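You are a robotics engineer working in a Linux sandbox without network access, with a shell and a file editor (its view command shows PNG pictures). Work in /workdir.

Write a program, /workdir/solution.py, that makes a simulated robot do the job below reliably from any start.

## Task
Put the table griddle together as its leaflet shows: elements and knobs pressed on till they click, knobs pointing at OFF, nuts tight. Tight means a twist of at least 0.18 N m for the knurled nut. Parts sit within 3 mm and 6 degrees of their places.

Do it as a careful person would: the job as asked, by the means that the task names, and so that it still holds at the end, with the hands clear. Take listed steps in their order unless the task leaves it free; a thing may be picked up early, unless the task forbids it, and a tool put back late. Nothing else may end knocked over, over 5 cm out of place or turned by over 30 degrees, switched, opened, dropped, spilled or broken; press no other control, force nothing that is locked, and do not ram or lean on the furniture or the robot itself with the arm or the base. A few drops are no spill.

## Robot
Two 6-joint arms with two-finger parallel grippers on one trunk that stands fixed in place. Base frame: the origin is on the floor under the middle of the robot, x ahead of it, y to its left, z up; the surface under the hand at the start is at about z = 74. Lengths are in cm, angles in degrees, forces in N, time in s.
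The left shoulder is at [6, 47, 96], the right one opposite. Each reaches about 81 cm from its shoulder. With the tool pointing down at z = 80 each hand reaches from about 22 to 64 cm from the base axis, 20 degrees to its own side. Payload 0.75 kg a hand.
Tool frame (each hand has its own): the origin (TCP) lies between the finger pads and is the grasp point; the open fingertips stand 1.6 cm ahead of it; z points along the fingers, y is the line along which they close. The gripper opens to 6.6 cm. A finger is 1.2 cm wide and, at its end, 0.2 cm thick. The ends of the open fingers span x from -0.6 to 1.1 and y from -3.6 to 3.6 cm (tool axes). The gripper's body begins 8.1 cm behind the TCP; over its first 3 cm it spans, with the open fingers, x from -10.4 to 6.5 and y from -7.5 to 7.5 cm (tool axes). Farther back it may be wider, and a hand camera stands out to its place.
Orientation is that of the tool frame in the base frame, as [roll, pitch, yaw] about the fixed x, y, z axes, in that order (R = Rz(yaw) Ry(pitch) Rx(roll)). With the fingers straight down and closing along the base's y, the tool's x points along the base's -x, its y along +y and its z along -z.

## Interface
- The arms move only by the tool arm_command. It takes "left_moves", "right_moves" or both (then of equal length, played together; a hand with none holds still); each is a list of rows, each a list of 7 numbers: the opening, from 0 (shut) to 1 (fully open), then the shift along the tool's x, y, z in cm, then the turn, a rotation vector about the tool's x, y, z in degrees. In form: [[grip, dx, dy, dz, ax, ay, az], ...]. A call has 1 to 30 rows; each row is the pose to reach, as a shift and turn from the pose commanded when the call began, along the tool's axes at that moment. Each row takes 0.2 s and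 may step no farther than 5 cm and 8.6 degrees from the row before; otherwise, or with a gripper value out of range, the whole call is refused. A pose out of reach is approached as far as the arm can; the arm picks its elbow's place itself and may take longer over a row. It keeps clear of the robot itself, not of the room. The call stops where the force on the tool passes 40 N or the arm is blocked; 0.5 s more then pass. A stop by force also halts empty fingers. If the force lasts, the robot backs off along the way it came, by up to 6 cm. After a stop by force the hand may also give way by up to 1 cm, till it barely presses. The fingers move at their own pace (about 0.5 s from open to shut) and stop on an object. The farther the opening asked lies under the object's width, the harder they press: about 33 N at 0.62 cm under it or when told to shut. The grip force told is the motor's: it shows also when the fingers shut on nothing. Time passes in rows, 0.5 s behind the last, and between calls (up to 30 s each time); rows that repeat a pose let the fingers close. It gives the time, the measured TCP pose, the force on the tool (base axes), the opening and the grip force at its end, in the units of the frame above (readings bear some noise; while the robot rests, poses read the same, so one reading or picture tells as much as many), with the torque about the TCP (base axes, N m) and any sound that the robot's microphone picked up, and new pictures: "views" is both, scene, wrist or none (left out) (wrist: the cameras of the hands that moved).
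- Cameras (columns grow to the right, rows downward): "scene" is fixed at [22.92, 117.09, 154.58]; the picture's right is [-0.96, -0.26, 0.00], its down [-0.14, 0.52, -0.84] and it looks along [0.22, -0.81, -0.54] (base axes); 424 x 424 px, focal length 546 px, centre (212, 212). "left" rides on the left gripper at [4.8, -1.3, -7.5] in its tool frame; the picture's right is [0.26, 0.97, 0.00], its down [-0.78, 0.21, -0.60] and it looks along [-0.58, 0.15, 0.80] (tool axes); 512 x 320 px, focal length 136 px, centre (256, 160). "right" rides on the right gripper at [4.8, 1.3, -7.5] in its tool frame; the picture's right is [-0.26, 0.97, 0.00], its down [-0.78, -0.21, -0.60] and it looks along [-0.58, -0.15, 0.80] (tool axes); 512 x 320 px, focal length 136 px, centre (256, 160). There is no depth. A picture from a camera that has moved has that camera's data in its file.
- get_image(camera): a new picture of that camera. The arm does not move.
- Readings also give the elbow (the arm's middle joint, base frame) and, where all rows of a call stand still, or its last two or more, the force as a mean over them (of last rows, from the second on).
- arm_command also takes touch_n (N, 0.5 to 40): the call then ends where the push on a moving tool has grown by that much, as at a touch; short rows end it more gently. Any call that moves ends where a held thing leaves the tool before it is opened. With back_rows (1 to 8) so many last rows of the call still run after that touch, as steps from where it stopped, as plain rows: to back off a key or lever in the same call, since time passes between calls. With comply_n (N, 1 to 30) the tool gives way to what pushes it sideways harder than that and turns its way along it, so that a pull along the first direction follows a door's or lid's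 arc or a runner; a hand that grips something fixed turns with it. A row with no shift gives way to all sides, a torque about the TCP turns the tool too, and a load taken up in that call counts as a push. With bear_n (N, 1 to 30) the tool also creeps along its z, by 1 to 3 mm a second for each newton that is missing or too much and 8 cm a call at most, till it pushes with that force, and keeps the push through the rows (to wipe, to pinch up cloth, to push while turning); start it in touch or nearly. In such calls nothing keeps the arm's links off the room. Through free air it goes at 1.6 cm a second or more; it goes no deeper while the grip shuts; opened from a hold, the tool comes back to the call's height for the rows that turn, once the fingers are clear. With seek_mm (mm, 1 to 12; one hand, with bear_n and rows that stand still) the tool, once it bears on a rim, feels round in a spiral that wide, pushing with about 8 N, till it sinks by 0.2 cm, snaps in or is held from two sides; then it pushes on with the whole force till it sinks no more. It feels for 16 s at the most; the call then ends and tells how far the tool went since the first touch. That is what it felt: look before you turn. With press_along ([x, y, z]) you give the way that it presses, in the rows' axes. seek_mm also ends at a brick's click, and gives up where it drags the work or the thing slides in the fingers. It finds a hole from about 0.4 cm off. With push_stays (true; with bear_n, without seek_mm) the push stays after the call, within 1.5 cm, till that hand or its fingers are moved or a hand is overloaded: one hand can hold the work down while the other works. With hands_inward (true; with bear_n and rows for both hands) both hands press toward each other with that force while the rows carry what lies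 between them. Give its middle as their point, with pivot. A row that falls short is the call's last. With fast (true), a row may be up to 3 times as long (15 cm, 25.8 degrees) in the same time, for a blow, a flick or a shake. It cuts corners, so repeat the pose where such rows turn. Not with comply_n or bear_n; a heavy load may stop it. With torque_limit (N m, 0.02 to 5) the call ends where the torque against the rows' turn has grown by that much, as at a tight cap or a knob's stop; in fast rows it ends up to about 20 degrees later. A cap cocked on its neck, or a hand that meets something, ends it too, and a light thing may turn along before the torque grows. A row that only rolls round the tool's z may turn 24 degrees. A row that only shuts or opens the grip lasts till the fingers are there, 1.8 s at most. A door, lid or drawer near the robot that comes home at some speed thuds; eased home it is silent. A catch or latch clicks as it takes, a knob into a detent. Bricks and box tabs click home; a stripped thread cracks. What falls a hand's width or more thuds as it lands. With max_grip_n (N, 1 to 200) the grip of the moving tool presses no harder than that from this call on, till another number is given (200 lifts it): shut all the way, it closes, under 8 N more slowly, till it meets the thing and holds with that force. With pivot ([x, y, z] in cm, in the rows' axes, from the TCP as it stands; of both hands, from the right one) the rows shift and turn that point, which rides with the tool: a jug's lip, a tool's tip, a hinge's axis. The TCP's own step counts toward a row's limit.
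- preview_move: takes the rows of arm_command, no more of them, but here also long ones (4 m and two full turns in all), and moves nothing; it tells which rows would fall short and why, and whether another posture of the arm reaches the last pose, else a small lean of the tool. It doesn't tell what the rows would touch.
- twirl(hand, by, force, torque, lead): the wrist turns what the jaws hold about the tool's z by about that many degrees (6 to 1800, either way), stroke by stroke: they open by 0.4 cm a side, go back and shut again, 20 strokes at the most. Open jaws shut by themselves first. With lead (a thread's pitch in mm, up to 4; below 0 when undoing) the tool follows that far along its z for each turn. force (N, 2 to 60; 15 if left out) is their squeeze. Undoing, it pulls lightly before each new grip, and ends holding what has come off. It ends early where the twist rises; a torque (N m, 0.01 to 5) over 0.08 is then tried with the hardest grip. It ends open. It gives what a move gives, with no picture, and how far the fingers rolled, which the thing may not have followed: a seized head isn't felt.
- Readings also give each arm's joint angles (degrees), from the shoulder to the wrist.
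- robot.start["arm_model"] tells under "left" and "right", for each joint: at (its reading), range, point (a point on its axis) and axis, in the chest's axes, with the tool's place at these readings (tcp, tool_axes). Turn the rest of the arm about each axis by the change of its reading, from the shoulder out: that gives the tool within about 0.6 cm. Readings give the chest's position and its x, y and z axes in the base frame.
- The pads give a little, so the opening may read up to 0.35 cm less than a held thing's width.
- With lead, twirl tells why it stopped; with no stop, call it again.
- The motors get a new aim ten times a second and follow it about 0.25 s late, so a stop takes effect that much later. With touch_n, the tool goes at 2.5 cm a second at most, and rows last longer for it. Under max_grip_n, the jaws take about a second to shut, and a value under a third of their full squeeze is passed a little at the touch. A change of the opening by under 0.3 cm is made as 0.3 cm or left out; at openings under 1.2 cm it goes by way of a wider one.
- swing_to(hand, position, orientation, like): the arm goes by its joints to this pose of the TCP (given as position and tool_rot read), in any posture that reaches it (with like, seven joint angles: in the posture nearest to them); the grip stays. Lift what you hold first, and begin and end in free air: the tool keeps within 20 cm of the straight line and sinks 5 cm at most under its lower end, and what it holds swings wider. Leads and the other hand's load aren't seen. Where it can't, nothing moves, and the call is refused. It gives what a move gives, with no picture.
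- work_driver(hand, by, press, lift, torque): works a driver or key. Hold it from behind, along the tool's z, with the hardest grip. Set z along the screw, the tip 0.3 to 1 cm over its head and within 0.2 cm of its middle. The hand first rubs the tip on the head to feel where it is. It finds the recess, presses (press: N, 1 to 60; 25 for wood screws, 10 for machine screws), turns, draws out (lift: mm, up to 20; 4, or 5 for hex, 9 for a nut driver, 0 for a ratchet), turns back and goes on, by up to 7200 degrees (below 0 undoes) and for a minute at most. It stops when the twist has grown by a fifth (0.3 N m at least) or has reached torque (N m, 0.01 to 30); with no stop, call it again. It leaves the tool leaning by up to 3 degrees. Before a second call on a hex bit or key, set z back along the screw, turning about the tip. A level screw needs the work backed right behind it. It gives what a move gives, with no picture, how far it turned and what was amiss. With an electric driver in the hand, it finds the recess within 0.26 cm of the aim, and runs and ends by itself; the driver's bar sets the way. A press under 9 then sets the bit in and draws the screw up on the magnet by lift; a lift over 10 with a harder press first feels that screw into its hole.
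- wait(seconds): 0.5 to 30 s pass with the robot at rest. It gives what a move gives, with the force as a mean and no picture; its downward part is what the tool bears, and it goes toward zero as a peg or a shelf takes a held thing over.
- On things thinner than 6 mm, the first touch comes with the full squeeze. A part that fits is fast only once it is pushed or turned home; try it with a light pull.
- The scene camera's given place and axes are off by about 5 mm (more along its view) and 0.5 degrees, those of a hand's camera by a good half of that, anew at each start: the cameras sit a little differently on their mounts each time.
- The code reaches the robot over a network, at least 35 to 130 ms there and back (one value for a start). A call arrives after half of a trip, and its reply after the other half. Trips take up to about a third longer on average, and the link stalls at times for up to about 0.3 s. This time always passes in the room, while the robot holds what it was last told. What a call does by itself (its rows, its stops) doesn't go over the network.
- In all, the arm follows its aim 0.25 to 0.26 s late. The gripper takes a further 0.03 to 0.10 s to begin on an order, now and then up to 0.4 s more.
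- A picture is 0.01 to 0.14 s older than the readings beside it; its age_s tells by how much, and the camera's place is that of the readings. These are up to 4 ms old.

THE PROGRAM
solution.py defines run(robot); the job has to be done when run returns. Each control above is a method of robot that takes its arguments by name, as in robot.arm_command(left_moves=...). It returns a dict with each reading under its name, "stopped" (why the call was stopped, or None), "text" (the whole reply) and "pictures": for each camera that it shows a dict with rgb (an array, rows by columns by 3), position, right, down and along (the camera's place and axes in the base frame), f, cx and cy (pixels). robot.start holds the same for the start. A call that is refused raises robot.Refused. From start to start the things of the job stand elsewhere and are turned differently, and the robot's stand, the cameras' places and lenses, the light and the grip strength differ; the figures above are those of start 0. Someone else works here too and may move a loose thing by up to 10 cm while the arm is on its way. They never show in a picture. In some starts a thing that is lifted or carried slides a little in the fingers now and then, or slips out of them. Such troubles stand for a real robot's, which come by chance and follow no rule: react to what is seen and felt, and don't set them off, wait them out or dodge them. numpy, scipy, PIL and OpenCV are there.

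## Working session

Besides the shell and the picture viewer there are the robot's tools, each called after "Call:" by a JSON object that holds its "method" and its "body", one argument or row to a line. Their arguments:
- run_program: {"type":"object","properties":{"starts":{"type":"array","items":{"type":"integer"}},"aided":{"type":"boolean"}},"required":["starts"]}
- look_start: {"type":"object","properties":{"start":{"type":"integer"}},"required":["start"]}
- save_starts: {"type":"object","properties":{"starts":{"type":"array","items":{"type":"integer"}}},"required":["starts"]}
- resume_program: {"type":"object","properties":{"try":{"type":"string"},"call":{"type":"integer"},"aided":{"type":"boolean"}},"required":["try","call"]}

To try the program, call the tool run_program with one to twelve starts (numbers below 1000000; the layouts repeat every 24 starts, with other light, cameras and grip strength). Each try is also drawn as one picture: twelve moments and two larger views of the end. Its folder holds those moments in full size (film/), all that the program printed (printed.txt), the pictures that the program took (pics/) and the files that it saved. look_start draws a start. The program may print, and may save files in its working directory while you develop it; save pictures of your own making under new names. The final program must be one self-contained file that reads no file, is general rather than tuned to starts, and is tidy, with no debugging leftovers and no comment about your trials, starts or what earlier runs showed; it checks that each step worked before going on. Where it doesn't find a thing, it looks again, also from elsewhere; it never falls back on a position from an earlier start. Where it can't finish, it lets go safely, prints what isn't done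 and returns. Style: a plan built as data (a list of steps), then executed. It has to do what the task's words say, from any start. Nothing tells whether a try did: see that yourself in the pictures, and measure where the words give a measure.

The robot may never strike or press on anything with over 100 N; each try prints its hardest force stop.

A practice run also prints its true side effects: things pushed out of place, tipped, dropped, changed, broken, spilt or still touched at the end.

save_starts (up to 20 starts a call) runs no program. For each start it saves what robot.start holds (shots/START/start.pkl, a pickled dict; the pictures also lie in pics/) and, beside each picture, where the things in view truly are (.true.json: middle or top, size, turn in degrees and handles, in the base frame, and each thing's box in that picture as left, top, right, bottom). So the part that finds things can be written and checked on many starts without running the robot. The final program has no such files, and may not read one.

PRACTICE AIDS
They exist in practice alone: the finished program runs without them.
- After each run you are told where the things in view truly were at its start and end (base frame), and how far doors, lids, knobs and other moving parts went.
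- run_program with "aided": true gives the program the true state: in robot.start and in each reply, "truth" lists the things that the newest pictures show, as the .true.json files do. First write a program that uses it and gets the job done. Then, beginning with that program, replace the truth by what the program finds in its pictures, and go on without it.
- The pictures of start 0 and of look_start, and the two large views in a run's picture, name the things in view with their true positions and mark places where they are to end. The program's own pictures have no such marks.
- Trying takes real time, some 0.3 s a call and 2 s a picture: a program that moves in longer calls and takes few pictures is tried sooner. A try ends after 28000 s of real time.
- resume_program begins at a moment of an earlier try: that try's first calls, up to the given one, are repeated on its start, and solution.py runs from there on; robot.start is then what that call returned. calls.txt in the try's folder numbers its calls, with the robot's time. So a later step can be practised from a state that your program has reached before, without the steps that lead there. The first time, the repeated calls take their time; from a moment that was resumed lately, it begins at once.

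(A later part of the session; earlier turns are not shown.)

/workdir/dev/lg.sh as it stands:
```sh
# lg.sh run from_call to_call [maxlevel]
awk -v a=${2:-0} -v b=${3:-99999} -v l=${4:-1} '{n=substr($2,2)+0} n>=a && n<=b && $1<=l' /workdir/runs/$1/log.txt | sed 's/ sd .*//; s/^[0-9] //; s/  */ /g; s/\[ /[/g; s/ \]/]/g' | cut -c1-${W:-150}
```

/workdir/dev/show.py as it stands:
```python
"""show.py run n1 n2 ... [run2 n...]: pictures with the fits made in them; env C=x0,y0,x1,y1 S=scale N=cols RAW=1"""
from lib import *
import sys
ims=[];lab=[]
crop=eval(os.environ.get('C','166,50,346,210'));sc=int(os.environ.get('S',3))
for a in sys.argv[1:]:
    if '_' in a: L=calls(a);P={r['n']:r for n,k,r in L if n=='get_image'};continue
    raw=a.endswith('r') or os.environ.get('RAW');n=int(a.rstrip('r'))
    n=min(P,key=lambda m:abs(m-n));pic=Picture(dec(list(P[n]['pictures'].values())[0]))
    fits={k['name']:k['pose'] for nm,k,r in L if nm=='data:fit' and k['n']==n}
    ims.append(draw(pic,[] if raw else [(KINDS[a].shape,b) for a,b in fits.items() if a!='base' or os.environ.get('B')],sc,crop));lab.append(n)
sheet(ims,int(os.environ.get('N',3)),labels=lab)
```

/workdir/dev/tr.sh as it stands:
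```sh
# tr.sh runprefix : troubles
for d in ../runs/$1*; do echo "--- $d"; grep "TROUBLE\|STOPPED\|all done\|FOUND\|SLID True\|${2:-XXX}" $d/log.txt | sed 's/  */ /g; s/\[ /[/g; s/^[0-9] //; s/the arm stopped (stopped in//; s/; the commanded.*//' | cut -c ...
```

Call:
{"method": "run_program", "body": {
  "starts": [101,102,103,104,105,106,107,108,109,110,111,112]
}}

```text
start 101: the program ran to its end; ended at 1709 s after 903 calls; force stops 0; side effects: none; picture: runs/043_start101/film.png
truly, at the start (base frame, cm): griddle base middle [49.7, -10.2, 77.5], turned -90.0 degrees; long splash guard middle [40.6, -46.3, 77.7], turned -1.0 degrees; grease cup middle [34.9, -27.1, 75.4], turned -83.0 degrees; ceramic rest middle [62.2, -37.5, 74.6], turned -158.0 degrees; ribbed plate middle [33.8, 17.0, 75.3], turned -91.0 degrees; lock pin middle [41.6, -37.1, 75.5], turned -62.0 degrees; side handle middle [33.0, 26.7, 74.7], turned -89.0 degrees; short splash guard middle [32.9, -49.3, 77.7], turned -1.0 degrees; ceramic rest middle [71.0, -45.1, 74.6], turned 46.0 degrees; flat plate middle [49.7, 19.1, 75.3], turned -82.0 degrees; lock pin middle [33.4, -8.3, 75.5], turned 40.0 degrees; side handle middle [68.5, 18.8, 74.7], turned 0.0 degrees; short splash guard middle [48.3, -49.6, 77.7], turned -1.0 degrees; heating element middle [32.2, -37.5, 74.7], turned 10.0 degrees; knurled nut middle [43.4, 29.5, 74.6], turned -87.0 degrees; heating element middle [50.0, -34.5, 74.7], turned -91.0 degrees
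truly, at the end (base frame, cm): griddle base middle [49.5, -10.3, 77.5], turned -92.0 degrees; long splash guard middle [58.8, -10.6, 81.5], turned 88.0 degrees; grease cup middle [42.0, -19.9, 79.8], turned -92.0 degrees; ribbed plate middle [51.7, -4.1, 80.5], turned -92.0 degrees; lock pin middle [57.2, -4.3, 79.7], turned -29.0 degrees; side handle middle [52.2, 5.6, 79.1], turned -92.0 degrees; short splash guard middle [52.0, 3.0, 81.5], turned 178.0 degrees; flat plate middle [51.3, -16.6, 80.5], turned -92.0 degrees; lock pin middle [56.8, -16.8, 79.7], turned 45.0 degrees; side handle middle [51.0, -26.4, 79.1], turned -92.0 degrees; short splash guard middle [51.0, -23.6, 81.5], turned -2.0 degrees; knurled nut middle [52.2, 5.6, 80.4], turned -146.0 degrees; knurled nut middle [51.0, -26.4, 80.4], turned -3.0 degrees; control knob middle [42.1, -6.3, 81.2], turned -92.0 degrees; control knob middle [42.4, -0.5, 81.2], turned -92.0 degrees; control knob middle [41.9, -12.1, 81.2], turned -92.0 degrees

start 102: the program ran to its end; ended at 1994 s after 1025 calls; force stops 0; side effects: none; picture: runs/043_start102/film.png
truly, at the start (base frame, cm): griddle base middle [51.9, -1.6, 77.5], turned -94.0 degrees; long splash guard middle [50.9, -35.7, 77.7], turned -4.0 degrees; grease cup middle [30.6, -37.3, 75.4], turned 72.0 degrees; ceramic rest middle [57.4, -24.1, 74.6], turned 161.0 degrees; ribbed plate middle [32.7, 26.4, 75.3], turned -96.0 degrees; lock pin middle [36.0, -7.6, 75.5], turned 25.0 degrees; side handle middle [30.7, 40.0, 74.7], turned -49.0 degrees; short splash guard middle [43.0, -38.3, 77.7], turned -4.0 degrees; ceramic rest middle [58.1, -28.7, 74.6], turned 2.0 degrees; flat plate middle [50.4, 27.9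, 75.3], turned -88.0 degrees; lock pin middle [36.7, -3.7, 75.5], turned -14.0 degrees; side handle middle [49.7, 39.3, 74.7], turned -102.0 degrees; short splash guard middle [58.4, -39.5, 77.7], turned -4.0 degrees; heating element middle [30.6, -20.7, 74.7], turned -137.0 degrees; knurled nut middle [72.3, 28.3, 74.6], turned -13.0 degrees; heating element middle [45.8, -26.6, 74.7], turned -90.0 degrees
truly, at the end (base frame, cm): griddle base middle [51.4, -2.0, 77.5], turned -84.0 degrees; long splash guard middle [60.6, -1.1, 81.5], turned 96.0 degrees; grease cup middle [45.3, -12.6, 79.8], turned 96.0 degrees; ribbed plate middle [52.7, 4.5, 80.5], turned -84.0 degrees; lock pin middle [59.5, -7.6, 79.7], turned 29.0 degrees; short splash guard middle [52.1, 11.4, 81.5], turned 6.0 degrees; flat plate middle [54.0, -8.1, 80.5], turned -84.0 degrees; lock pin middle [58.2, 5.0, 79.7], turned 122.0 degrees; side handle middle [55.0, -17.8, 79.1], turned -84.0 degrees; short splash guard middle [54.7, -15.2, 81.5], turned 6.0 degrees; knurled nut middle [55.1, -17.7, 80.4], turned -22.0 degrees; control knob middle [42.9, 6.7, 81.2], turned -84.0 degrees; control knob middle [43.5, 0.9, 81.2], turned -84.0 degrees; control knob middle [44.1, -4.8, 81.2], turned -85.0 degrees; bun top middle [31.5, -48.6, 75.6], turned 90.0 degrees; bun base middle [31.5, -57.0, 75.2], turned 90.0 degrees
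Trying again: the arm stopped (stopped in row 7 (right hand): the held thing left the tool; the commanded pose is now the measured one)

start 103: the program ran to its end; ended at 754 s after 417 calls; force stops 0; side effects: tg pin block was pushed out of place; tg pin1 is still touched; picture: runs/043_start103/film.png
truly, at the start (base frame, cm): griddle base middle [54.6, 4.8, 77.5], turned -90.0 degrees; long splash guard middle [52.2, -31.3, 77.7], turned 1.0 degrees; grease cup middle [37.6, -10.7, 75.4], turned -47.0 degrees; ceramic rest middle [68.4, -23.9, 74.6], turned -74.0 degrees; ribbed plate middle [35.3, 30.7, 75.3], turned -89.0 degrees; lock pin middle [68.3, -13.6, 75.5], turned -13.0 degrees; side handle middle [36.4, 41.7, 74.7], turned -77.0 degrees; short splash guard middle [44.5, -34.6, 77.7], turned 1.0 degrees; ceramic rest middle [61.4, -20.4, 74.6], turned -15.0 degrees; flat plate middle [52.6, 31.3, 75.3], turned -83.0 degrees; lock pin middle [40.7, -4.0, 75.5], turned 151.0 degrees; side handle middle [51.1, 44.6, 74.7], turned -142.0 degrees; short splash guard middle [59.9, -34.4, 77.7], turned 1.0 degrees; heating element middle [39.0, -22.7, 74.7], turned -85.0 degrees; knurled nut middle [62.7, 45.4, 74.6], turned 126.0 degrees; heating element middle [50.5, -21.4, 74.7], turned -90.0 degrees
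truly, at the end (base frame, cm): griddle base middle [54.6, 4.8, 77.5], turned -90.0 degrees; long splash guard middle [52.2, -31.3, 77.7], turned 1.0 degrees; grease cup middle [32.9, -34.0, 75.4], turned 107.0 degrees; ceramic rest middle [68.4, -23.9, 74.6], turned -74.0 degrees; ribbed plate middle [35.3, 30.7, 75.3], turned -89.0 degrees; lock pin middle [68.3, -13.6, 75.5], turned -13.0 degrees; side handle middle [36.4, 41.7, 74.7], turned -77.0 degrees; short splash guard middle [44.5, -34.6, 77.7], turned 1.0 degrees; flat plate middle [52.6, 31.3, 75.3], turned -83.0 degrees; lock pin middle [28.1, 48.4, 96.5], turned -79.0 degrees; side handle middle [51.1, 44.6, 74.7], turned -142.0 degrees; short splash guard middle [59.9, -34.4, 77.7], turned 1.0 degrees; heating element middle [39.0, -22.7, 74.7], turned -85.0 degrees; knurled nut middle [62.7, 45.4, 74.6], turned 126.0 degrees; heating element middle [50.5, -21.4, 74.7], turned -90.0 degrees; knurled nut middle [71.4, 32.3, 74.6], turned -164.0 degrees
Trying again: the arm stopped (stopped in row 9 (left hand): the held thing left the tool; the commanded pose is now the measured one)
Trying again: the arm stopped (stopped in row 11 (left hand): the held thing left the tool; the commanded pose is now the measured one)
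Trying again: the fingers missed the lock pin
Trying again: the lock pin is not seen where it should be
Stopped, because the lock pin was not found again. Not done: draw the base within reach; fit a ceramic rest; fit a ceramic rest; fit a heating element; draw the base within reach; fit a heating element; draw the base within reach; fit a ribbed plate; fit a flat plate; fit a lock pin; fit a lock pin; fit a side handle; fit a side handle; fit a knurled nut; fit a knurled nut; fit a short guard; fit a short guard; fit a long guard; fit a grease cup; fit a knob; fit a knob; fit a knob; push the base back; put the pin block back

start 104: the program ran to its end; ended at 1317 s after 723 calls; force stops 0; side effects: tg pin0 on the floor; tg pin block was pushed out of place; picture: runs/043_start104/film.png
truly, at the start (base frame, cm): griddle base middle [56.9, -6.4, 77.5], turned -98.0 degrees; long splash guard middle [52.6, -41.2, 77.7], turned 1.0 degrees; grease cup middle [35.5, -21.7, 75.4], turned -104.0 degrees; ceramic rest middle [75.1, -39.2, 74.6], turned -40.0 degrees; ribbed plate middle [39.2, 21.9, 75.3], turned -99.0 degrees; lock pin middle [36.0, -6.6, 75.5], turned -161.0 degrees; side handle middle [35.7, 34.6, 74.7], turned -103.0 degrees; short splash guard middle [45.0, -44.6, 77.7], turned 1.0 degrees; ceramic rest middle [67.8, -32.9, 74.6], turned 19.0 degrees; flat plate middle [55.2, 21.1, 75.3], turned -99.0 degrees; lock pin middle [41.4, -20.4, 75.5], turned -35.0 degrees; side handle middle [52.8, 34.7, 74.7], turned -80.0 degrees; short splash guard middle [60.3, -44.2, 77.7], turned 1.0 degrees; heating element middle [38.0, -31.7, 74.7], turned 85.0 degrees; knurled nut middle [66.2, 23.2, 74.6], turned 63.0 degrees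; heating element middle [51.7, -32.3, 74.7], turned -79.0 degrees
truly, at the end (base frame, cm): griddle base middle [39.5, -7.7, 77.5], turned -90.0 degrees; long splash guard middle [52.6, -41.2, 77.7], turned 1.0 degrees; grease cup middle [32.5, -41.7, 75.4], turned -76.0 degrees; ribbed plate middle [41.6, -1.4, 80.5], turned -90.0 degrees; side handle middle [35.7, 34.6, 74.7], turned -103.0 degrees; short splash guard middle [45.0, -44.6, 77.7], turned 1.0 degrees; flat plate middle [41.4, -14.0, 80.5], turned -90.0 degrees; lock pin middle [47.1, -1.5, 79.7], turned -52.0 degrees; side handle middle [52.8, 34.7, 74.7], turned -80.0 degrees; short splash guard middle [60.3, -44.2, 77.7], turned 1.0 degrees; knurled nut middle [72.6, 28.6, 74.6], turned -33.0 degrees; control knob middle [32.9, 12.4, 75.2], turned -125.0 degrees; control knob middle [66.5, 29.0, 75.2], turned -131.0 degrees; control knob middle [61.6, 32.6, 75.2], turned -56.0 degrees; bun top middle [36.5, -53.6, 75.6], turned 90.0 degrees; bun base middle [36.5, -62.0, 75.2], turned 90.0 degrees
Trying again: the lock pin is not seen where it should be
Trying again: the lock pin is held so that its seat is out of reach
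Trying again: the lock pin is not seen where it should be
Stopped, because the lock pin was not found again. Not done: fit a lock pin; fit a side handle; fit a side handle; fit a knurled nut; fit a knurled nut; fit a short guard; fit a short guard; fit a long guard; fit a grease cup; fit a knob; fit a knob; fit a knob; push the base back; put the pin block back

start 105: the program ran to its end; ended at 1894 s after 962 calls; force stops 1, the hardest at 40 N; side effects: none; picture: runs/043_start105/film.png
truly, at the start (base frame, cm): griddle base middle [53.2, -0.4, 77.5], turned -90.0 degrees; long splash guard middle [43.9, -35.4, 77.7], turned 0.0 degrees; grease cup middle [35.4, -15.8, 75.4], turned -27.0 degrees; ceramic rest middle [26.8, -37.4, 74.6], turned 79.0 degrees; ribbed plate middle [33.0, 25.5, 75.3], turned -90.0 degrees; lock pin middle [39.6, 7.5, 75.5], turned 43.0 degrees; side handle middle [30.9, 37.5, 74.7], turned -61.0 degrees; short splash guard middle [36.2, -38.6, 77.7], turned 0.0 degrees; ceramic rest middle [68.5, -28.0, 74.6], turned 28.0 degrees; flat plate middle [50.4, 25.1, 75.3], turned -88.0 degrees; lock pin middle [34.8, 2.4, 75.5], turned 168.0 degrees; side handle middle [47.0, 38.5, 74.7], turned -18.0 degrees; short splash guard middle [51.6, -38.6, 77.7], turned 0.0 degrees; heating element middle [32.7, -26.4, 74.7], turned -90.0 degrees; heating element middle [45.1, -27.2, 74.7], turned 90.0 degrees; knurled nut middle [70.5, 25.5, 74.6], turned -47.0 degrees
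truly, at the end (base frame, cm): griddle base middle [51.7, -0.3, 77.5], turned -78.0 degrees; long splash guard middle [60.8, 1.4, 81.5], turned -78.0 degrees; grease cup middle [46.8, -11.5, 79.8], turned -78.0 degrees; ribbed plate middle [52.4, 6.2, 80.5], turned -78.0 degrees; lock pin middle [57.8, 7.3, 79.7], turned -15.0 degrees; side handle middle [50.5, 15.7, 79.1], turned -77.0 degrees; short splash guard middle [50.9, 13.3, 81.5], turned -168.0 degrees; flat plate middle [54.9, -6.1, 80.5], turned -78.0 degrees; lock pin middle [60.4, -5.1, 79.7], turned 57.0 degrees; side handle middle [56.9, -15.7, 79.1], turned -79.0 degrees; short splash guard middle [56.3, -12.9, 81.5], turned 12.0 degrees; knurled nut middle [50.5, 15.7, 80.4], turned 68.0 degrees; knurled nut middle [57.0, -15.6, 80.4], turned -145.0 degrees; control knob middle [44.8, -3.9, 81.2], turned -79.0 degrees; control knob middle [42.4, 7.4, 81.2], turned -78.0 degrees; control knob middle [43.6, 1.7, 81.2], turned -78.0 degrees
Trying again: the side handle is not seen where it should be
Trying again: the arm stopped (stopped in row 3 (right hand): the force on the tool passed its limit at 40 N (the readings are from after the stop); the commanded pose is now the measured one)

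start 106: the program ran to its end; ended at 1895 s after 1035 calls; force stops 0; side effects: none; picture: runs/043_start106/film.png
truly, at the start (base frame, cm): griddle base middle [51.4, 7.8, 77.5], turned -93.0 degrees; long splash guard middle [41.1, -25.5, 77.7], turned 0.0 degrees; grease cup middle [28.0, -3.9, 75.4], turned 94.0 degrees; ceramic rest middle [58.4, -17.4, 74.6], turned 48.0 degrees; ribbed plate middle [33.7, 36.5, 75.3], turned -101.0 degrees; lock pin middle [35.6, 3.4, 75.5], turned -162.0 degrees; side handle middle [34.1, 47.4, 74.7], turned -89.0 degrees; short splash guard middle [33.4, -28.7, 77.7], turned 0.0 degrees; ceramic rest middle [69.4, -18.8, 74.6], turned 64.0 degrees; flat plate middle [49.8, 37.0, 75.3], turned -89.0 degrees; lock pin middle [36.7, -3.6, 75.5], turned -75.0 degrees; side handle middle [51.8, 49.2, 74.7], turned -71.0 degrees; short splash guard middle [48.8, -28.7, 77.7], turned 0.0 degrees; heating element middle [31.8, -16.5, 74.7], turned 76.0 degrees; knurled nut middle [67.5, 37.7, 74.6], turned 125.0 degrees; heating element middle [45.0, -17.1, 74.7], turned -93.0 degrees
truly, at the end (base frame, cm): griddle base middle [52.3, 4.6, 77.5], turned -82.0 degrees; long splash guard middle [61.4, 5.8, 81.5], turned 98.0 degrees; grease cup middle [46.5, -6.2, 79.8], turned -82.0 degrees; ribbed plate middle [53.3, 11.1, 80.5], turned -82.0 degrees; lock pin middle [58.8, 11.8, 79.7], turned -1.0 degrees; side handle middle [52.1, 20.7, 79.1], turned -82.0 degrees; short splash guard middle [52.4, 17.9, 81.5], turned -172.0 degrees; flat plate middle [55.1, -1.4, 80.5], turned -82.0 degrees; lock pin middle [60.5, -0.7, 79.7], turned 17.0 degrees; side handle middle [56.4, -11.1, 79.1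], turned -82.0 degrees; short splash guard middle [56.0, -8.4, 81.5], turned 7.0 degrees; knurled nut middle [52.1, 20.7, 80.4], turned -141.0 degrees; control knob middle [44.3, 7.2, 81.2], turned -82.0 degrees; control knob middle [45.1, 1.5, 81.2], turned -82.0 degrees; control knob middle [43.5, 13.0, 81.2], turned -82.0 degrees; bun base middle [31.6, -47.0, 75.2], turned 90.0 degrees

start 107: the program ran to its end; ended at 1202 s after 670 calls; force stops 0; side effects: tg pin block was pushed out of place; tg pin1 is still touched; picture: runs/043_start107/film.png
truly, at the start (base frame, cm): griddle base middle [58.3, 5.9, 77.5], turned -89.0 degrees; long splash guard middle [50.5, -30.8, 77.7], turned 0.0 degrees; grease cup middle [31.9, -16.7, 75.4], turned 168.0 degrees; ceramic rest middle [32.4, -32.6, 74.6], turned -104.0 degrees; ribbed plate middle [36.4, 30.3, 75.3], turned -93.0 degrees; lock pin middle [39.2, 0.4, 75.5], turned 67.0 degrees; side handle middle [37.3, 43.7, 74.7], turned -109.0 degrees; short splash guard middle [42.8, -34.0, 77.7], turned 0.0 degrees; ceramic rest middle [44.1, -1.8, 74.6], turned -73.0 degrees; flat plate middle [55.4, 32.1, 75.3], turned -90.0 degrees; lock pin middle [40.5, 18.1, 75.5], turned -42.0 degrees; side handle middle [54.0, 45.3, 74.7], turned -86.0 degrees; short splash guard middle [58.2, -34.0, 77.7], turned 0.0 degrees; heating element middle [42.7, -19.9, 74.7], turned 63.0 degrees; knurled nut middle [74.2, 42.6, 74.6], turned -118.0 degrees; heating element middle [60.7, -20.1, 74.7], turned -53.0 degrees
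truly, at the end (base frame, cm): griddle base middle [38.8, -9.4, 77.5], turned -91.0 degrees; long splash guard middle [50.6, -30.8, 77.7], turned 0.0 degrees; grease cup middle [56.3, -10.8, 75.4], turned 115.0 degrees; ribbed plate middle [41.0, -3.0, 80.5], turned -91.0 degrees; lock pin middle [46.5, -3.1, 79.7], turned 58.0 degrees; side handle middle [37.3, 43.7, 74.7], turned -109.0 degrees; short splash guard middle [42.8, -33.8, 77.7], turned 0.0 degrees; flat plate middle [40.8, -15.8, 80.5], turned -90.0 degrees; lock pin middle [28.9, -48.3, 95.8], turned -152.0 degrees; side handle middle [54.0, 45.3, 74.7], turned -86.0 degrees; short splash guard middle [58.2, -34.0, 77.7], turned 0.0 degrees; knurled nut middle [74.2, 42.6, 74.6], turned -118.0 degrees; knurled nut middle [71.6, 30.7, 74.6], turned -177.0 degrees; control knob middle [33.2, 20.3, 75.2], turned 100.0 degrees; control knob middle [66.3, 29.8, 75.2], turned 34.0 degrees; control knob middle [45.8, 40.8, 75.2], turned -22.0 degrees
Trying again: the ribbed plate does not sit right
Trying again: the lock pin is not seen where it should be
Stopped, because the lock pin was not found again. Not done: fit a lock pin; fit a side handle; fit a side handle; fit a knurled nut; fit a knurled nut; fit a short guard; fit a short guard; fit a long guard; fit a grease cup; fit a knob; fit a knob; fit a knob; push the base back; put the pin block back

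start 108: the program ran to its end; ended at 1787 s after 992 calls; force stops 0; side effects: none; picture: runs/043_start108/film.png
truly, at the start (base frame, cm): griddle base middle [51.5, -0.3, 77.5], turned -92.0 degrees; long splash guard middle [47.1, -35.7, 77.7], turned -5.0 degrees; grease cup middle [28.8, -15.0, 75.4], turned 20.0 degrees; ceramic rest middle [70.3, -30.0, 74.6], turned -112.0 degrees; ribbed plate middle [33.8, 27.3, 75.3], turned -96.0 degrees; lock pin middle [37.3, -15.4, 75.5], turned -166.0 degrees; side handle middle [32.6, 38.3, 74.7], turned -90.0 degrees; short splash guard middle [39.1, -38.2, 77.7], turned -5.0 degrees; ceramic rest middle [37.0, -3.3, 74.6], turned 73.0 degrees; flat plate middle [49.6, 27.7, 75.3], turned -87.0 degrees; lock pin middle [31.4, 8.6, 75.5], turned 84.0 degrees; side handle middle [49.6, 38.7, 74.7], turned -78.0 degrees; short splash guard middle [54.5, -39.5, 77.7], turned -5.0 degrees; heating element middle [30.0, -24.4, 74.7], turned -87.0 degrees; knurled nut middle [69.2, 31.9, 74.6], turned 131.0 degrees; heating element middle [52.8, -25.7, 74.7], turned -96.0 degrees
truly, at the end (base frame, cm): griddle base middle [51.1, -0.5, 77.5], turned -88.0 degrees; long splash guard middle [60.3, -0.2, 81.5], turned 92.0 degrees; grease cup middle [44.4, -10.7, 79.8], turned -88.0 degrees; ribbed plate middle [52.8, 5.9, 80.5], turned -88.0 degrees; lock pin middle [58.8, -6.6, 79.7], turned -171.0 degrees; side handle middle [52.4, 15.6, 79.1], turned -87.0 degrees; short splash guard middle [52.5, 12.9, 81.5], turned -178.0 degrees; flat plate middle [53.3, -6.7, 80.5], turned -88.0 degrees; lock pin middle [58.3, 6.0, 79.7], turned 119.0 degrees; side handle middle [53.8,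 -16.4, 79.1], turned -87.0 degrees; short splash guard middle [53.6, -13.8, 81.5], turned 2.0 degrees; knurled nut middle [52.4, 15.6, 80.4], turned -143.0 degrees; control knob middle [43.1, 8.7, 81.2], turned -88.0 degrees; control knob middle [43.6, -2.9, 81.2], turned -86.0 degrees; bun top middle [31.5, -48.6, 75.6], turned 90.0 degrees; bun base middle [31.5, -57.0, 75.2], turned 90.0 degrees

start 109: the program ran to its end; ended at 2112 s after 1104 calls; force stops 0; side effects: tg pin block was pushed out of place; picture: runs/043_start109/film.png
truly, at the start (base frame, cm): griddle base middle [54.0, 0.5, 77.5], turned -91.0 degrees; long splash guard middle [53.1, -36.1, 77.7], turned -9.0 degrees; grease cup middle [36.7, -11.5, 75.4], turned 98.0 degrees; ceramic rest middle [54.2, -27.1, 74.6], turned -93.0 degrees; ribbed plate middle [34.4, 26.5, 75.3], turned -83.0 degrees; lock pin middle [56.4, -20.3, 75.5], turned -81.0 degrees; side handle middle [36.9, 37.9, 74.7], turned -89.0 degrees; short splash guard middle [45.0, -38.1, 77.7], turned -9.0 degrees; ceramic rest middle [61.7, -26.0, 74.6], turned -133.0 degrees; flat plate middle [50.2, 26.5, 75.3], turned -87.0 degrees; lock pin middle [27.1, -18.7, 75.5], turned 94.0 degrees; side handle middle [68.9, 37.6, 74.7], turned -30.0 degrees; short splash guard middle [60.2, -40.4, 77.7], turned -9.0 degrees; heating element middle [30.8, -29.0, 74.7], turned -92.0 degrees; knurled nut middle [65.2, 27.7, 74.6], turned 75.0 degrees; heating element middle [46.7, -26.2, 74.7], turned -91.0 degrees
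truly, at the end (base frame, cm): griddle base middle [36.5, -4.2, 77.5], turned -75.0 degrees; long splash guard middle [50.8, -28.6, 74.1], turned 3.0 degrees; grease cup middle [31.1, -38.9, 75.4], turned 162.0 degrees; ribbed plate middle [36.9, 2.4, 80.5], turned -75.0 degrees; lock pin middle [42.2, 3.8, 79.7], turned -56.0 degrees; side handle middle [34.3, 11.8, 79.1], turned -74.0 degrees; short splash guard middle [35.0, 9.1, 81.5], turned -165.0 degrees; flat plate middle [40.1, -9.8, 80.5], turned -75.0 degrees; lock pin middle [45.5, -8.4, 79.7], turned -100.0 degrees; side handle middle [42.6, -19.2, 79.1], turned 105.0 degrees; short splash guard middle [42.0, -16.6, 81.5], turned 15.0 degrees; knurled nut middle [34.3, 11.7, 80.4], turned 41.0 degrees; knurled nut middle [42.6, -19.2, 80.4], turned 88.0 degrees; control knob middle [65.0, -31.7, 75.2], turned -76.0 degrees; control knob middle [58.6, 36.7, 75.2], turned 53.0 degrees; control knob middle [26.4, 15.0, 75.2], turned -103.0 degrees
Trying again: the arm stopped (stopped in row 14 (right hand): the held thing left the tool; the commanded pose is now the measured one)
Trying again: something lies at the spot that was chosen
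Trying again: the arm stopped (stopped in row 11 (right hand): the held thing left the tool; the commanded pose is now the measured one)
Trying again: the arm stopped (stopped in row 7 (right hand): the held thing left the tool; the commanded pose is now the measured one)
Trying again: the arm stopped (stopped in row 8 (right hand): the held thing left the tool; the commanded pose is now the measured one)
Trying again: the long guard is not seen where it should be
Trying again: the long guard is not seen where it should be
Trying again: the long guard is not seen where it should be
Trying again: the long guard is not seen where it should be
Trying again: the long guard is not seen where it should be
Trying again: the long guard is not seen where it should be
Trying again: the long guard is not seen where it should be
Trying again: the long guard is not seen where it should be
Trying again: the long guard is not seen where it should be
Trying again: the long guard is not seen where it should be
Trying again: the long guard is not seen where it should be
Stopped, because it did not work in several tries. Not done: fit a long guard; fit a grease cup; fit a knob; fit a knob; fit a knob; push the base back; put the pin block back

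start 110: the program ran to its end; ended at 2112 s after 1098 calls; force stops 0; side effects: none; picture: runs/043_start110/film.png
truly, at the start (base frame, cm): griddle base middle [55.2, 4.6, 77.5], turned 96.0 degrees; long splash guard middle [51.2, -32.4, 77.7], turned -3.0 degrees; grease cup middle [35.3, -9.9, 75.4], turned -163.0 degrees; ceramic rest middle [63.0, -25.4, 74.6], turned -30.0 degrees; ribbed plate middle [37.9, 31.9, 75.3], turned 7.0 degrees; lock pin middle [32.8, 10.4, 75.5], turned -60.0 degrees; side handle middle [36.6, 42.8, 74.7], turned -88.0 degrees; short splash guard middle [43.4, -35.3, 77.7], turned -3.0 degrees; ceramic rest middle [69.9, -18.7, 74.6], turned -5.0 degrees; flat plate middle [56.2, 32.4, 75.3], turned -100.0 degrees; lock pin middle [40.8, -2.5, 75.5], turned -123.0 degrees; side handle middle [50.1, 44.3, 74.7], turned -108.0 degrees; short splash guard middle [58.7, -36.0, 77.7], turned -3.0 degrees; heating element middle [36.3, -20.6, 74.7], turned 68.0 degrees; knurled nut middle [72.4, 41.5, 74.6], turned 165.0 degrees; heating element middle [49.3, -22.9, 74.7], turned -82.0 degrees
truly, at the end (base frame, cm): griddle base middle [54.6, 4.5, 77.5], turned 98.0 degrees; long splash guard middle [45.7, 3.3, 81.5], turned 98.0 degrees; grease cup middle [60.1, 15.3, 79.8], turned -82.0 degrees; ribbed plate middle [53.3, -2.1, 80.5], turned 98.0 degrees; short splash guard middle [50.7, 17.3, 81.5], turned 8.0 degrees; flat plate middle [51.6, 10.4, 80.5], turned 98.0 degrees; side handle middle [54.7, -11.7, 79.1], turned -82.0 degrees; short splash guard middle [54.2, -8.9, 81.5], turned 8.0 degrees; control knob middle [61.8, 7.6, 81.2], turned 98.0 degrees; control knob middle [63.3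, -3.9, 81.2], turned 98.0 degrees; control knob middle [62.5, 1.8, 81.2], turned 98.0 degrees; bun top middle [36.5, -43.6, 75.6], turned 90.0 degrees; bun base middle [36.5, -52.0, 75.2], turned 90.0 degrees; bun top middle [44.8, -43.6, 75.6], turned 140.0 degrees; bun base middle [44.8, -52.0, 75.2], turned 160.0 degrees; bun tray middle [49.0, -47.8, 74.4], turned -90.0 degrees
Trying again: the grease cup is not seen where it should be
Trying again: one end of the short guard rests on the rim
Trying again: one end of the short guard rests on the rim

start 111: the program ran to its end; ended at 1797 s after 940 calls; force stops 0; side effects: none; picture: runs/043_start111/film.png
truly, at the start (base frame, cm): griddle base middle [56.2, -4.3, 77.5], turned -93.0 degrees; long splash guard middle [54.4, -41.1, 77.7], turned 1.0 degrees; grease cup middle [37.4, -23.1, 75.4], turned 26.0 degrees; ceramic rest middle [62.9, -28.9, 74.6], turned 0.0 degrees; ribbed plate middle [37.9, 22.3, 75.3], turned -91.0 degrees; lock pin middle [40.6, -13.2, 75.5], turned -161.0 degrees; side handle middle [38.4, 35.8, 74.7], turned -90.0 degrees; short splash guard middle [46.7, -44.4, 77.7], turned 1.0 degrees; ceramic rest middle [74.6, -32.8, 74.6], turned 34.0 degrees; flat plate middle [52.3, 22.4, 75.3], turned 1.0 degrees; side handle middle [57.8, 33.6, 74.7], turned -100.0 degrees; short splash guard middle [62.1, -44.3, 77.7], turned 1.0 degrees; heating element middle [38.2, -32.9, 74.7], turned -83.0 degrees; knurled nut middle [69.5, 32.3, 74.6], turned 121.0 degrees; heating element middle [52.0, -31.7, 74.7], turned 94.0 degrees; knurled nut middle [68.7, 22.0, 74.6], turned -174.0 degrees
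truly, at the end (base frame, cm): griddle base middle [56.1, -4.5, 77.5], turned -84.0 degrees; long splash guard middle [65.4, -3.6, 81.5], turned 96.0 degrees; grease cup middle [50.0, -15.0, 79.8], turned -84.0 degrees; ribbed plate middle [57.5, 2.0, 80.5], turned -84.0 degrees; lock pin middle [63.0, 2.5, 79.7], turned 177.0 degrees; side handle middle [56.6, 11.7, 79.1], turned -85.0 degrees; short splash guard middle [56.8, 9.0, 81.5], turned -174.0 degrees; flat plate middle [58.7, -10.7, 80.5], turned -84.0 degrees; lock pin middle [64.2, -10.1, 79.7], turned -172.0 degrees; short splash guard middle [59.4, -17.5, 81.5], turned 5.0 degrees; knurled nut middle [56.6, 11.7, 80.4], turned 91.0 degrees; control knob middle [47.7, 4.3, 81.2], turned -84.0 degrees; control knob middle [48.3, -1.5, 81.2], turned -85.0 degrees; control knob middle [48.8, -7.3, 81.2], turned -85.0 degrees; bun top middle [36.5, -53.6, 75.6], turned 90.0 degrees; bun top middle [44.8, -53.6, 75.6], turned 140.0 degrees

start 112: the program ran to its end; ended at 527 s after 304 calls; force stops 0; side effects: tg pin block was pushed out of place; picture: runs/043_start112/film.png
truly, at the start (base frame, cm): griddle base middle [54.7, -5.2, 77.5], turned -90.0 degrees; long splash guard middle [46.8, -41.0, 77.7], turned 2.0 degrees; grease cup middle [41.0, -18.2, 75.4], turned -87.0 degrees; ceramic rest middle [68.9, -21.6, 74.6], turned 98.0 degrees; ribbed plate middle [39.4, 22.1, 75.3], turned 104.0 degrees; lock pin middle [35.3, 9.5, 75.5], turned -38.0 degrees; side handle middle [36.9, 34.3, 74.7], turned -86.0 degrees; short splash guard middle [39.2, -44.5, 77.7], turned 2.0 degrees; ceramic rest middle [69.1, -31.1, 74.6], turned -166.0 degrees; flat plate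 middle [54.8, 22.0, 75.3], turned -89.0 degrees; lock pin middle [37.3, -4.1, 75.5], turned -119.0 degrees; side handle middle [48.5, 33.4, 74.7], turned -91.0 degrees; short splash guard middle [54.6, -43.9, 77.7], turned 2.0 degrees; heating element middle [37.4, -29.7, 74.7], turned -83.0 degrees; knurled nut middle [62.0, 33.5, 74.6], turned 119.0 degrees; heating element middle [50.1, -30.1, 74.7], turned -164.0 degrees
truly, at the end (base frame, cm): griddle base middle [39.2, -6.4, 77.5], turned -91.0 degrees; long splash guard middle [46.8, -41.0, 77.7], turned 2.0 degrees; grease cup middle [58.5, -32.8, 75.4], turned -104.0 degrees; ceramic rest middle [73.9, -25.4, 74.6], turned 97.0 degrees; ribbed plate middle [39.4, 22.1, 75.3], turned 104.0 degrees; lock pin middle [31.2, 13.2, 75.5], turned -70.0 degrees; side handle middle [36.9, 34.3, 74.7], turned -86.0 degrees; short splash guard middle [39.2, -44.5, 77.7], turned 2.0 degrees; ceramic rest middle [37.7, -0.1, 76.8], turned -91.0 degrees; flat plate middle [54.8, 22.0, 75.3], turned -89.0 degrees; lock pin middle [42.9, -34.6, 75.5], turned -102.0 degrees; side handle middle [48.5, 33.4, 74.7], turned -91.0 degrees; short splash guard middle [54.6, -43.9, 77.7], turned 2.0 degrees; heating element middle [37.4, -29.7, 74.7], turned -83.0 degrees; knurled nut middle [62.0, 33.5, 74.6], turned 119.0 degrees; heating element middle [50.1, -30.1, 74.7], turned -164.0 degrees
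Trying again: the ceramic rest is not seen where it should be
Stopped, because no grip takes the ceramic rest to its place. Not done: fit a ceramic rest; fit a heating element; draw the base within reach; fit a heating element; draw the base within reach; fit a ribbed plate; fit a flat plate; fit a lock pin; fit a lock pin; fit a side handle; fit a side handle; fit a knurled nut; fit a knurled nut; fit a short guard; fit a short guard; fit a long guard; fit a grease cup; fit a knob; fit a knob; fit a knob; push the base back; put the pin block back
```

```bash
cd /workdir/dev; W=130 sh tr.sh 043 | cut -c1-130 | head -70
```

```text
--- ../runs/043_start101
[902 1705s] == all done, cpu 119.31
--- ../runs/043_start102
[327 557s] TROUBLE  row 7 (right hand): the held thing left the tool
[344 587s] FOUND heating element [49.54 -27.06 73.98] 0.04 
[1024 1989s] == all done, cpu 130.0
--- ../runs/043_start103
[169 284s] TROUBLE  row 9 (left hand): the held thing left the tool
[187 317s] FOUND lock pin [38.09 -3.08 74.75] 89.93 
[198 345s] TROUBLE  row 11 (left hand): the held thing left the tool
[215 378s] FOUND lock pin [42.92 14.14 77.69] 177.95 slanted
[238 420s] FOUND lock pin [40.44 12.91 74.77] 89.99 
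[247 447s] TROUBLE the fingers missed the lock pin
[262 477s] FOUND lock pin [36.56 19.35 74.78] 89.97 
[266 488s] TROUBLE the lock pin is not seen where it should be
[416 749s] STOPPED the lock pin was not found again
--- ../runs/043_start104
[188 316s] TROUBLE the lock pin is not seen where it should be
[200 338s] FOUND lock pin [39.21 -9.55 77.26] 179.99 
[247 424s] FOUND lock pin [41. -12.73 74.85] 90.01 
[306 529s] FOUND lock pin [30.31 -27.09 73.92] 0.03 
[544 994s] SLID True 0.67 0.77 1.18 [-0.09 -0.01 0.15 -0.39 -0.2 0.81] knocked
[547 1002s] SLID True 0.7 0.78 0.89 [0.02 0. -0.01 0.59 8.76 -1.32] knocked
[549 1005s] TROUBLE the lock pin is held so that its seat is out of reach
[567 1031s] TROUBLE the lock pin is not seen where it should be
[722 1313s] STOPPED the lock pin was not found again
--- ../runs/043_start105
[432 781s] TROUBLE the side handle is not seen where it should be
[440 798s] FOUND side handle [28.16 36.6 74.05] 2.19 slanted
[884 1755s] TROUBLE  row 3 (right hand): the force on the tool passed its limit at 40 N (the readings are from after the stop)
[961 1889s] == all done, cpu 116.21
--- ../runs/043_start106
[1034 1891s] == all done, cpu 127.86
--- ../runs/043_start107
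[430 768s] TROUBLE the ribbed plate does not sit right
[537 963s] TROUBLE the lock pin is not seen where it should be
[669 1197s] STOPPED the lock pin was not found again
--- ../runs/043_start108
[991 1783s] == all done, cpu 126.67
--- ../runs/043_start109
[185 309s] TROUBLE  row 14 (right hand): the held thing left the tool
[198 330s] FOUND lock pin [49.38 -15.2 74.86] 90.01 
[209 356s] SLID True 0.52 0.63 2.15 [-0.21 -0.07 0.42 -0.32 5.57 0.4 ] 
[211 360s] TROUBLE something lies at the spot that was chosen
[241 409s] FOUND lock pin [44.97 -17.23 74.78] 89.97 
[490 885s] TROUBLE  row 11 (right hand): the held thing left the tool
[507 910s] FOUND lock pin [59.82 -31.44 77.26] 179.98 
[531 955s] FOUND lock pin [56.62 -29.08 74.8 ] 89.96 
[775 1421s] TROUBLE  row 7 (right hand): the held thing left the tool
[786 1436s] FOUND at once knurled nut [40.84 -8.32 79.85] 0.93
[922 1744s] TROUBLE  row 8 (right hand): the held thing left the tool
[939 1770s] FOUND rack [52.64 -38.01 74.22] 0.11 
[943 1781s] TROUBLE the long guard is not seen where it should be
[955 1803s] FOUND rack [52.63 -38. 74.24] 0.29 
[959 1815s] TROUBLE the long guard is not seen where it should be
[971 1836s] FOUND rack [52.63 -37.98 74.25] 0.32 
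[975 1846s] TROUBLE the long guard is not seen where it should be
[987 1868s] FOUND rack [52.6 -37.99 74.24] 0.37 
[991 1879s] TROUBLE the long guard is not seen where it should be
[1003 1900s] FOUND rack [52.6 -37.99 74.24] 0.23 
[1007 1911s] TROUBLE the long guard is not seen where it should be
[1019 1933s] FOUND rack [52.62 -38. 74.25] 0.31 
[1023 1944s] TROUBLE the long guard is not seen where it should be
[1035 1965s] FOUND rack [52.48 -37.85 73.98] 5.7 slanted
[1039 1976s] TROUBLE the long guard is not seen where it should be
[1051 1997s] FOUND rack [52.64 -38. 74.23] 0.03 
[1055 2008s] TROUBLE the long guard is not seen where it should be
[1067 2030s] FOUND rack [52.57 -37.97 74.27] 0.35 
[1071 2041s] TROUBLE the long guard is not seen where it should be
[1083 2063s] FOUND rack [52.58 -38. 74.26] 0.33 
```

```bash
cd /workdir/dev; W=170 sh lg.sh 043_start107 510 545 2; echo; W=170 sh lg.sh 043_start103 160 270 1
```

```text
[510 923s] measure lock pin q 0.88 share 1.0 surprise 0.34 [-0.06 0.04 0.05 0.09 -0.02 -0.12]
[512 925s] measure lock pin q 0.86 share 1.0 surprise 0.53 [-0.01 0. 0.02 0.09 0.17 0.04]
[514 929s] gripped 1.45 of 1.56 [-0.01 0.01 -0.03 0.15 0.16 0.23]
[516 931s] measure lock pin q 0.87 share 0.47 surprise 0.64 [-0.06 0.01 0.02 0.2 0.35 -0.02]
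[516 931s] set down lock pin [38.11 -11.18 79.8] -48.6
[518 938s] measure lock pin q 0.73 share 0.49 surprise 0.95 [-0.07 -0.01 -0.06 -0.14 0.48 0.1]
[527 947s] landed [-0.08 -0.19 -0.02]
[532 952s] measure lock pin q 0.79 share 0.97 surprise 0.65 [-0.08 -0.02 -0.12 0.17 0.12 0.6]
[532 952s] choose 0.02 [(0.0, 'right')]
[532 952s] pick lock pin right [37.98 -11.36 79.8] lean 0.0 skew None opening 2.86 [48.69 34.3 83.94 -2.4 63.28 -4.64]
[535 960s] measure lock pin q 0.56 share 1.0 surprise 0.67 [0.21 -0.18 0.06 0.08 0.12 1.3]
[537 963s] measure lock pin q 0.48 share 1.0 surprise 0.59 [-0.01 0.04 0.03 -0.18 -0.07 0.29]
[537 963s] TROUBLE the lock pin is not seen where it should be
[543 972s] candidates lock pin [(0.26, 36.4, -38.2)]
[543 972s] candidates lock pin []
[543 972s] candidates lock pin [(0.14, 37.1, -30.7), (0.34, 63.7, -29.5), (0.11, 65.8, -30.3), (0.23, 66.8, -31.3)]
[543 972s] candidates lock pin []
[543 972s] candidates lock pin []
[543 972s] candidates lock pin []
[543 972s] candidates lock pin []
[543 972s] candidates lock pin []
[543 972s] candidates lock pin []
[543 972s] candidates lock pin []
[543 972s] candidates lock pin []
[543 972s] candidates lock pin []

[160 265s] clear [('lock pin', 7.3)]
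[160 265s] pick lock pin left [40.64 -4.35 74.] lean 18.0 skew None opening 2.86 [-54.54 54.86 57.81 -2.51 51.15 4.65]
[166 278s] gripped 1.48 of 1.56 [0.06 0.11 0.12 -0.23 0.18 -0.12]
[168 280s] set down lock pin [45.8 40. 74.] 121.03
[169 284s] SAID arm_command stopped in row 9 (left hand): the held thing left the tool; the commanded pose is now the measured one []
[169 284s] TROUBLE the arm stopped (stopped in row 9 (left hand): the held thing left the tool; the commanded pose is now the measured one)
[187 317s] examine [(0.67, 38.7, -1.3, 74.8, 90), (0.61, 38.7, -1.2, 74.7, 92), (0.0, 38.9, -0.2, 75.9, 0), (0.51, 38.8, -0.9, 74.3, 20), (0.5, 38.9, -0.7, 75.3, 180), (0
[187 317s] FOUND lock pin [38.09 -3.08 74.75] 89.93 
[187 317s] clear [('lock pin', 9.8)]
[187 317s] pick lock pin left [38.1 -3.08 74.78] lean 84.0 skew None opening 2.86 [-52.42 57.64 54.57 -6.07 66.1 -124.74]
[195 340s] gripped 1.45 of 1.56 [-0.01 -0.11 -0.01 -0.2 0.09 -0.12]
[197 342s] set down lock pin [44.92 40.85 74.78] 36.71
[198 345s] SAID arm_command stopped in row 11 (left hand): the held thing left the tool; the commanded pose is now the measured one []
[198 345s] TROUBLE the arm stopped (stopped in row 11 (left hand): the held thing left the tool; the commanded pose is now the measured one)
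[215 378s] examine [(0.75, 43.0, 14.1, 75.4, 180), (0.75, 43.0, 14.2, 75.8, 178), (0.51, 42.7, 14.3, 75.8, 0), (0.56, 43.2, 14.1, 75.2, 17), (0.39, 43.5, 13.7, 74.7, 90),
[215 378s] FOUND lock pin [42.92 14.14 77.69] 177.95 slanted
[215 378s] TIP OVER lock pin 0.26 left
[238 420s] examine [(0.6, 42.0, 13.9, 74.8, 90), (0.57, 42.1, 14.0, 74.9, 88), (0.5, 42.4, 14.4, 75.3, 180), (0.47, 42.7, 14.4, 75.1, 157), (0.5, 42.0, 14.5, 75.8, 0), (0
[238 420s] FOUND lock pin [40.44 12.91 74.77] 89.99 
[238 420s] clear [('lock pin', 12.0)]
[238 420s] pick lock pin left [40.44 12.91 74.78] lean 114.0 skew None opening 2.86 [-50.96 42.89 88.58 30.96 51.97 74.91]
[247 447s] gripped 0.0 of 1.56 [-0.09 0.05 -0.11 -0.28 0.09 -0.04]
[247 447s] TROUBLE the fingers missed the lock pin
[262 477s] examine [(0.63, 38.2, 20.3, 74.8, 90), (0.59, 38.2, 20.4, 74.7, 85), (0.48, 38.5, 20.8, 75.3, 180), (0.51, 38.6, 20.8, 75.4, 171), (0.47, 37.9, 21.0, 75.9, 0),
[262 477s] FOUND lock pin [36.56 19.35 74.78] 89.97 
[262 477s] clear [('lock pin', 8.7)]
[262 477s] pick lock pin left [36.56 19.35 74.78] lean 90.0 skew None opening 2.86 [-37.4 33.51 103.57 -0.7 44.67 -71.18]
[266 488s] TROUBLE the lock pin is not seen where it should be
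```

```bash
cd /workdir/dev; RAW=1 C=106,30,406,290 S=1 N=5 python show.py 043_start107 516 518 532 535 537 539 541 543 560 660 043_start103 240 242 250 254 258 264 266 268 272 400; python - <<'E'
from PIL import Image
im=Image.open('/workdir/v/a.png');print(im.size)
E
```

```text
(1500, 1040)
```

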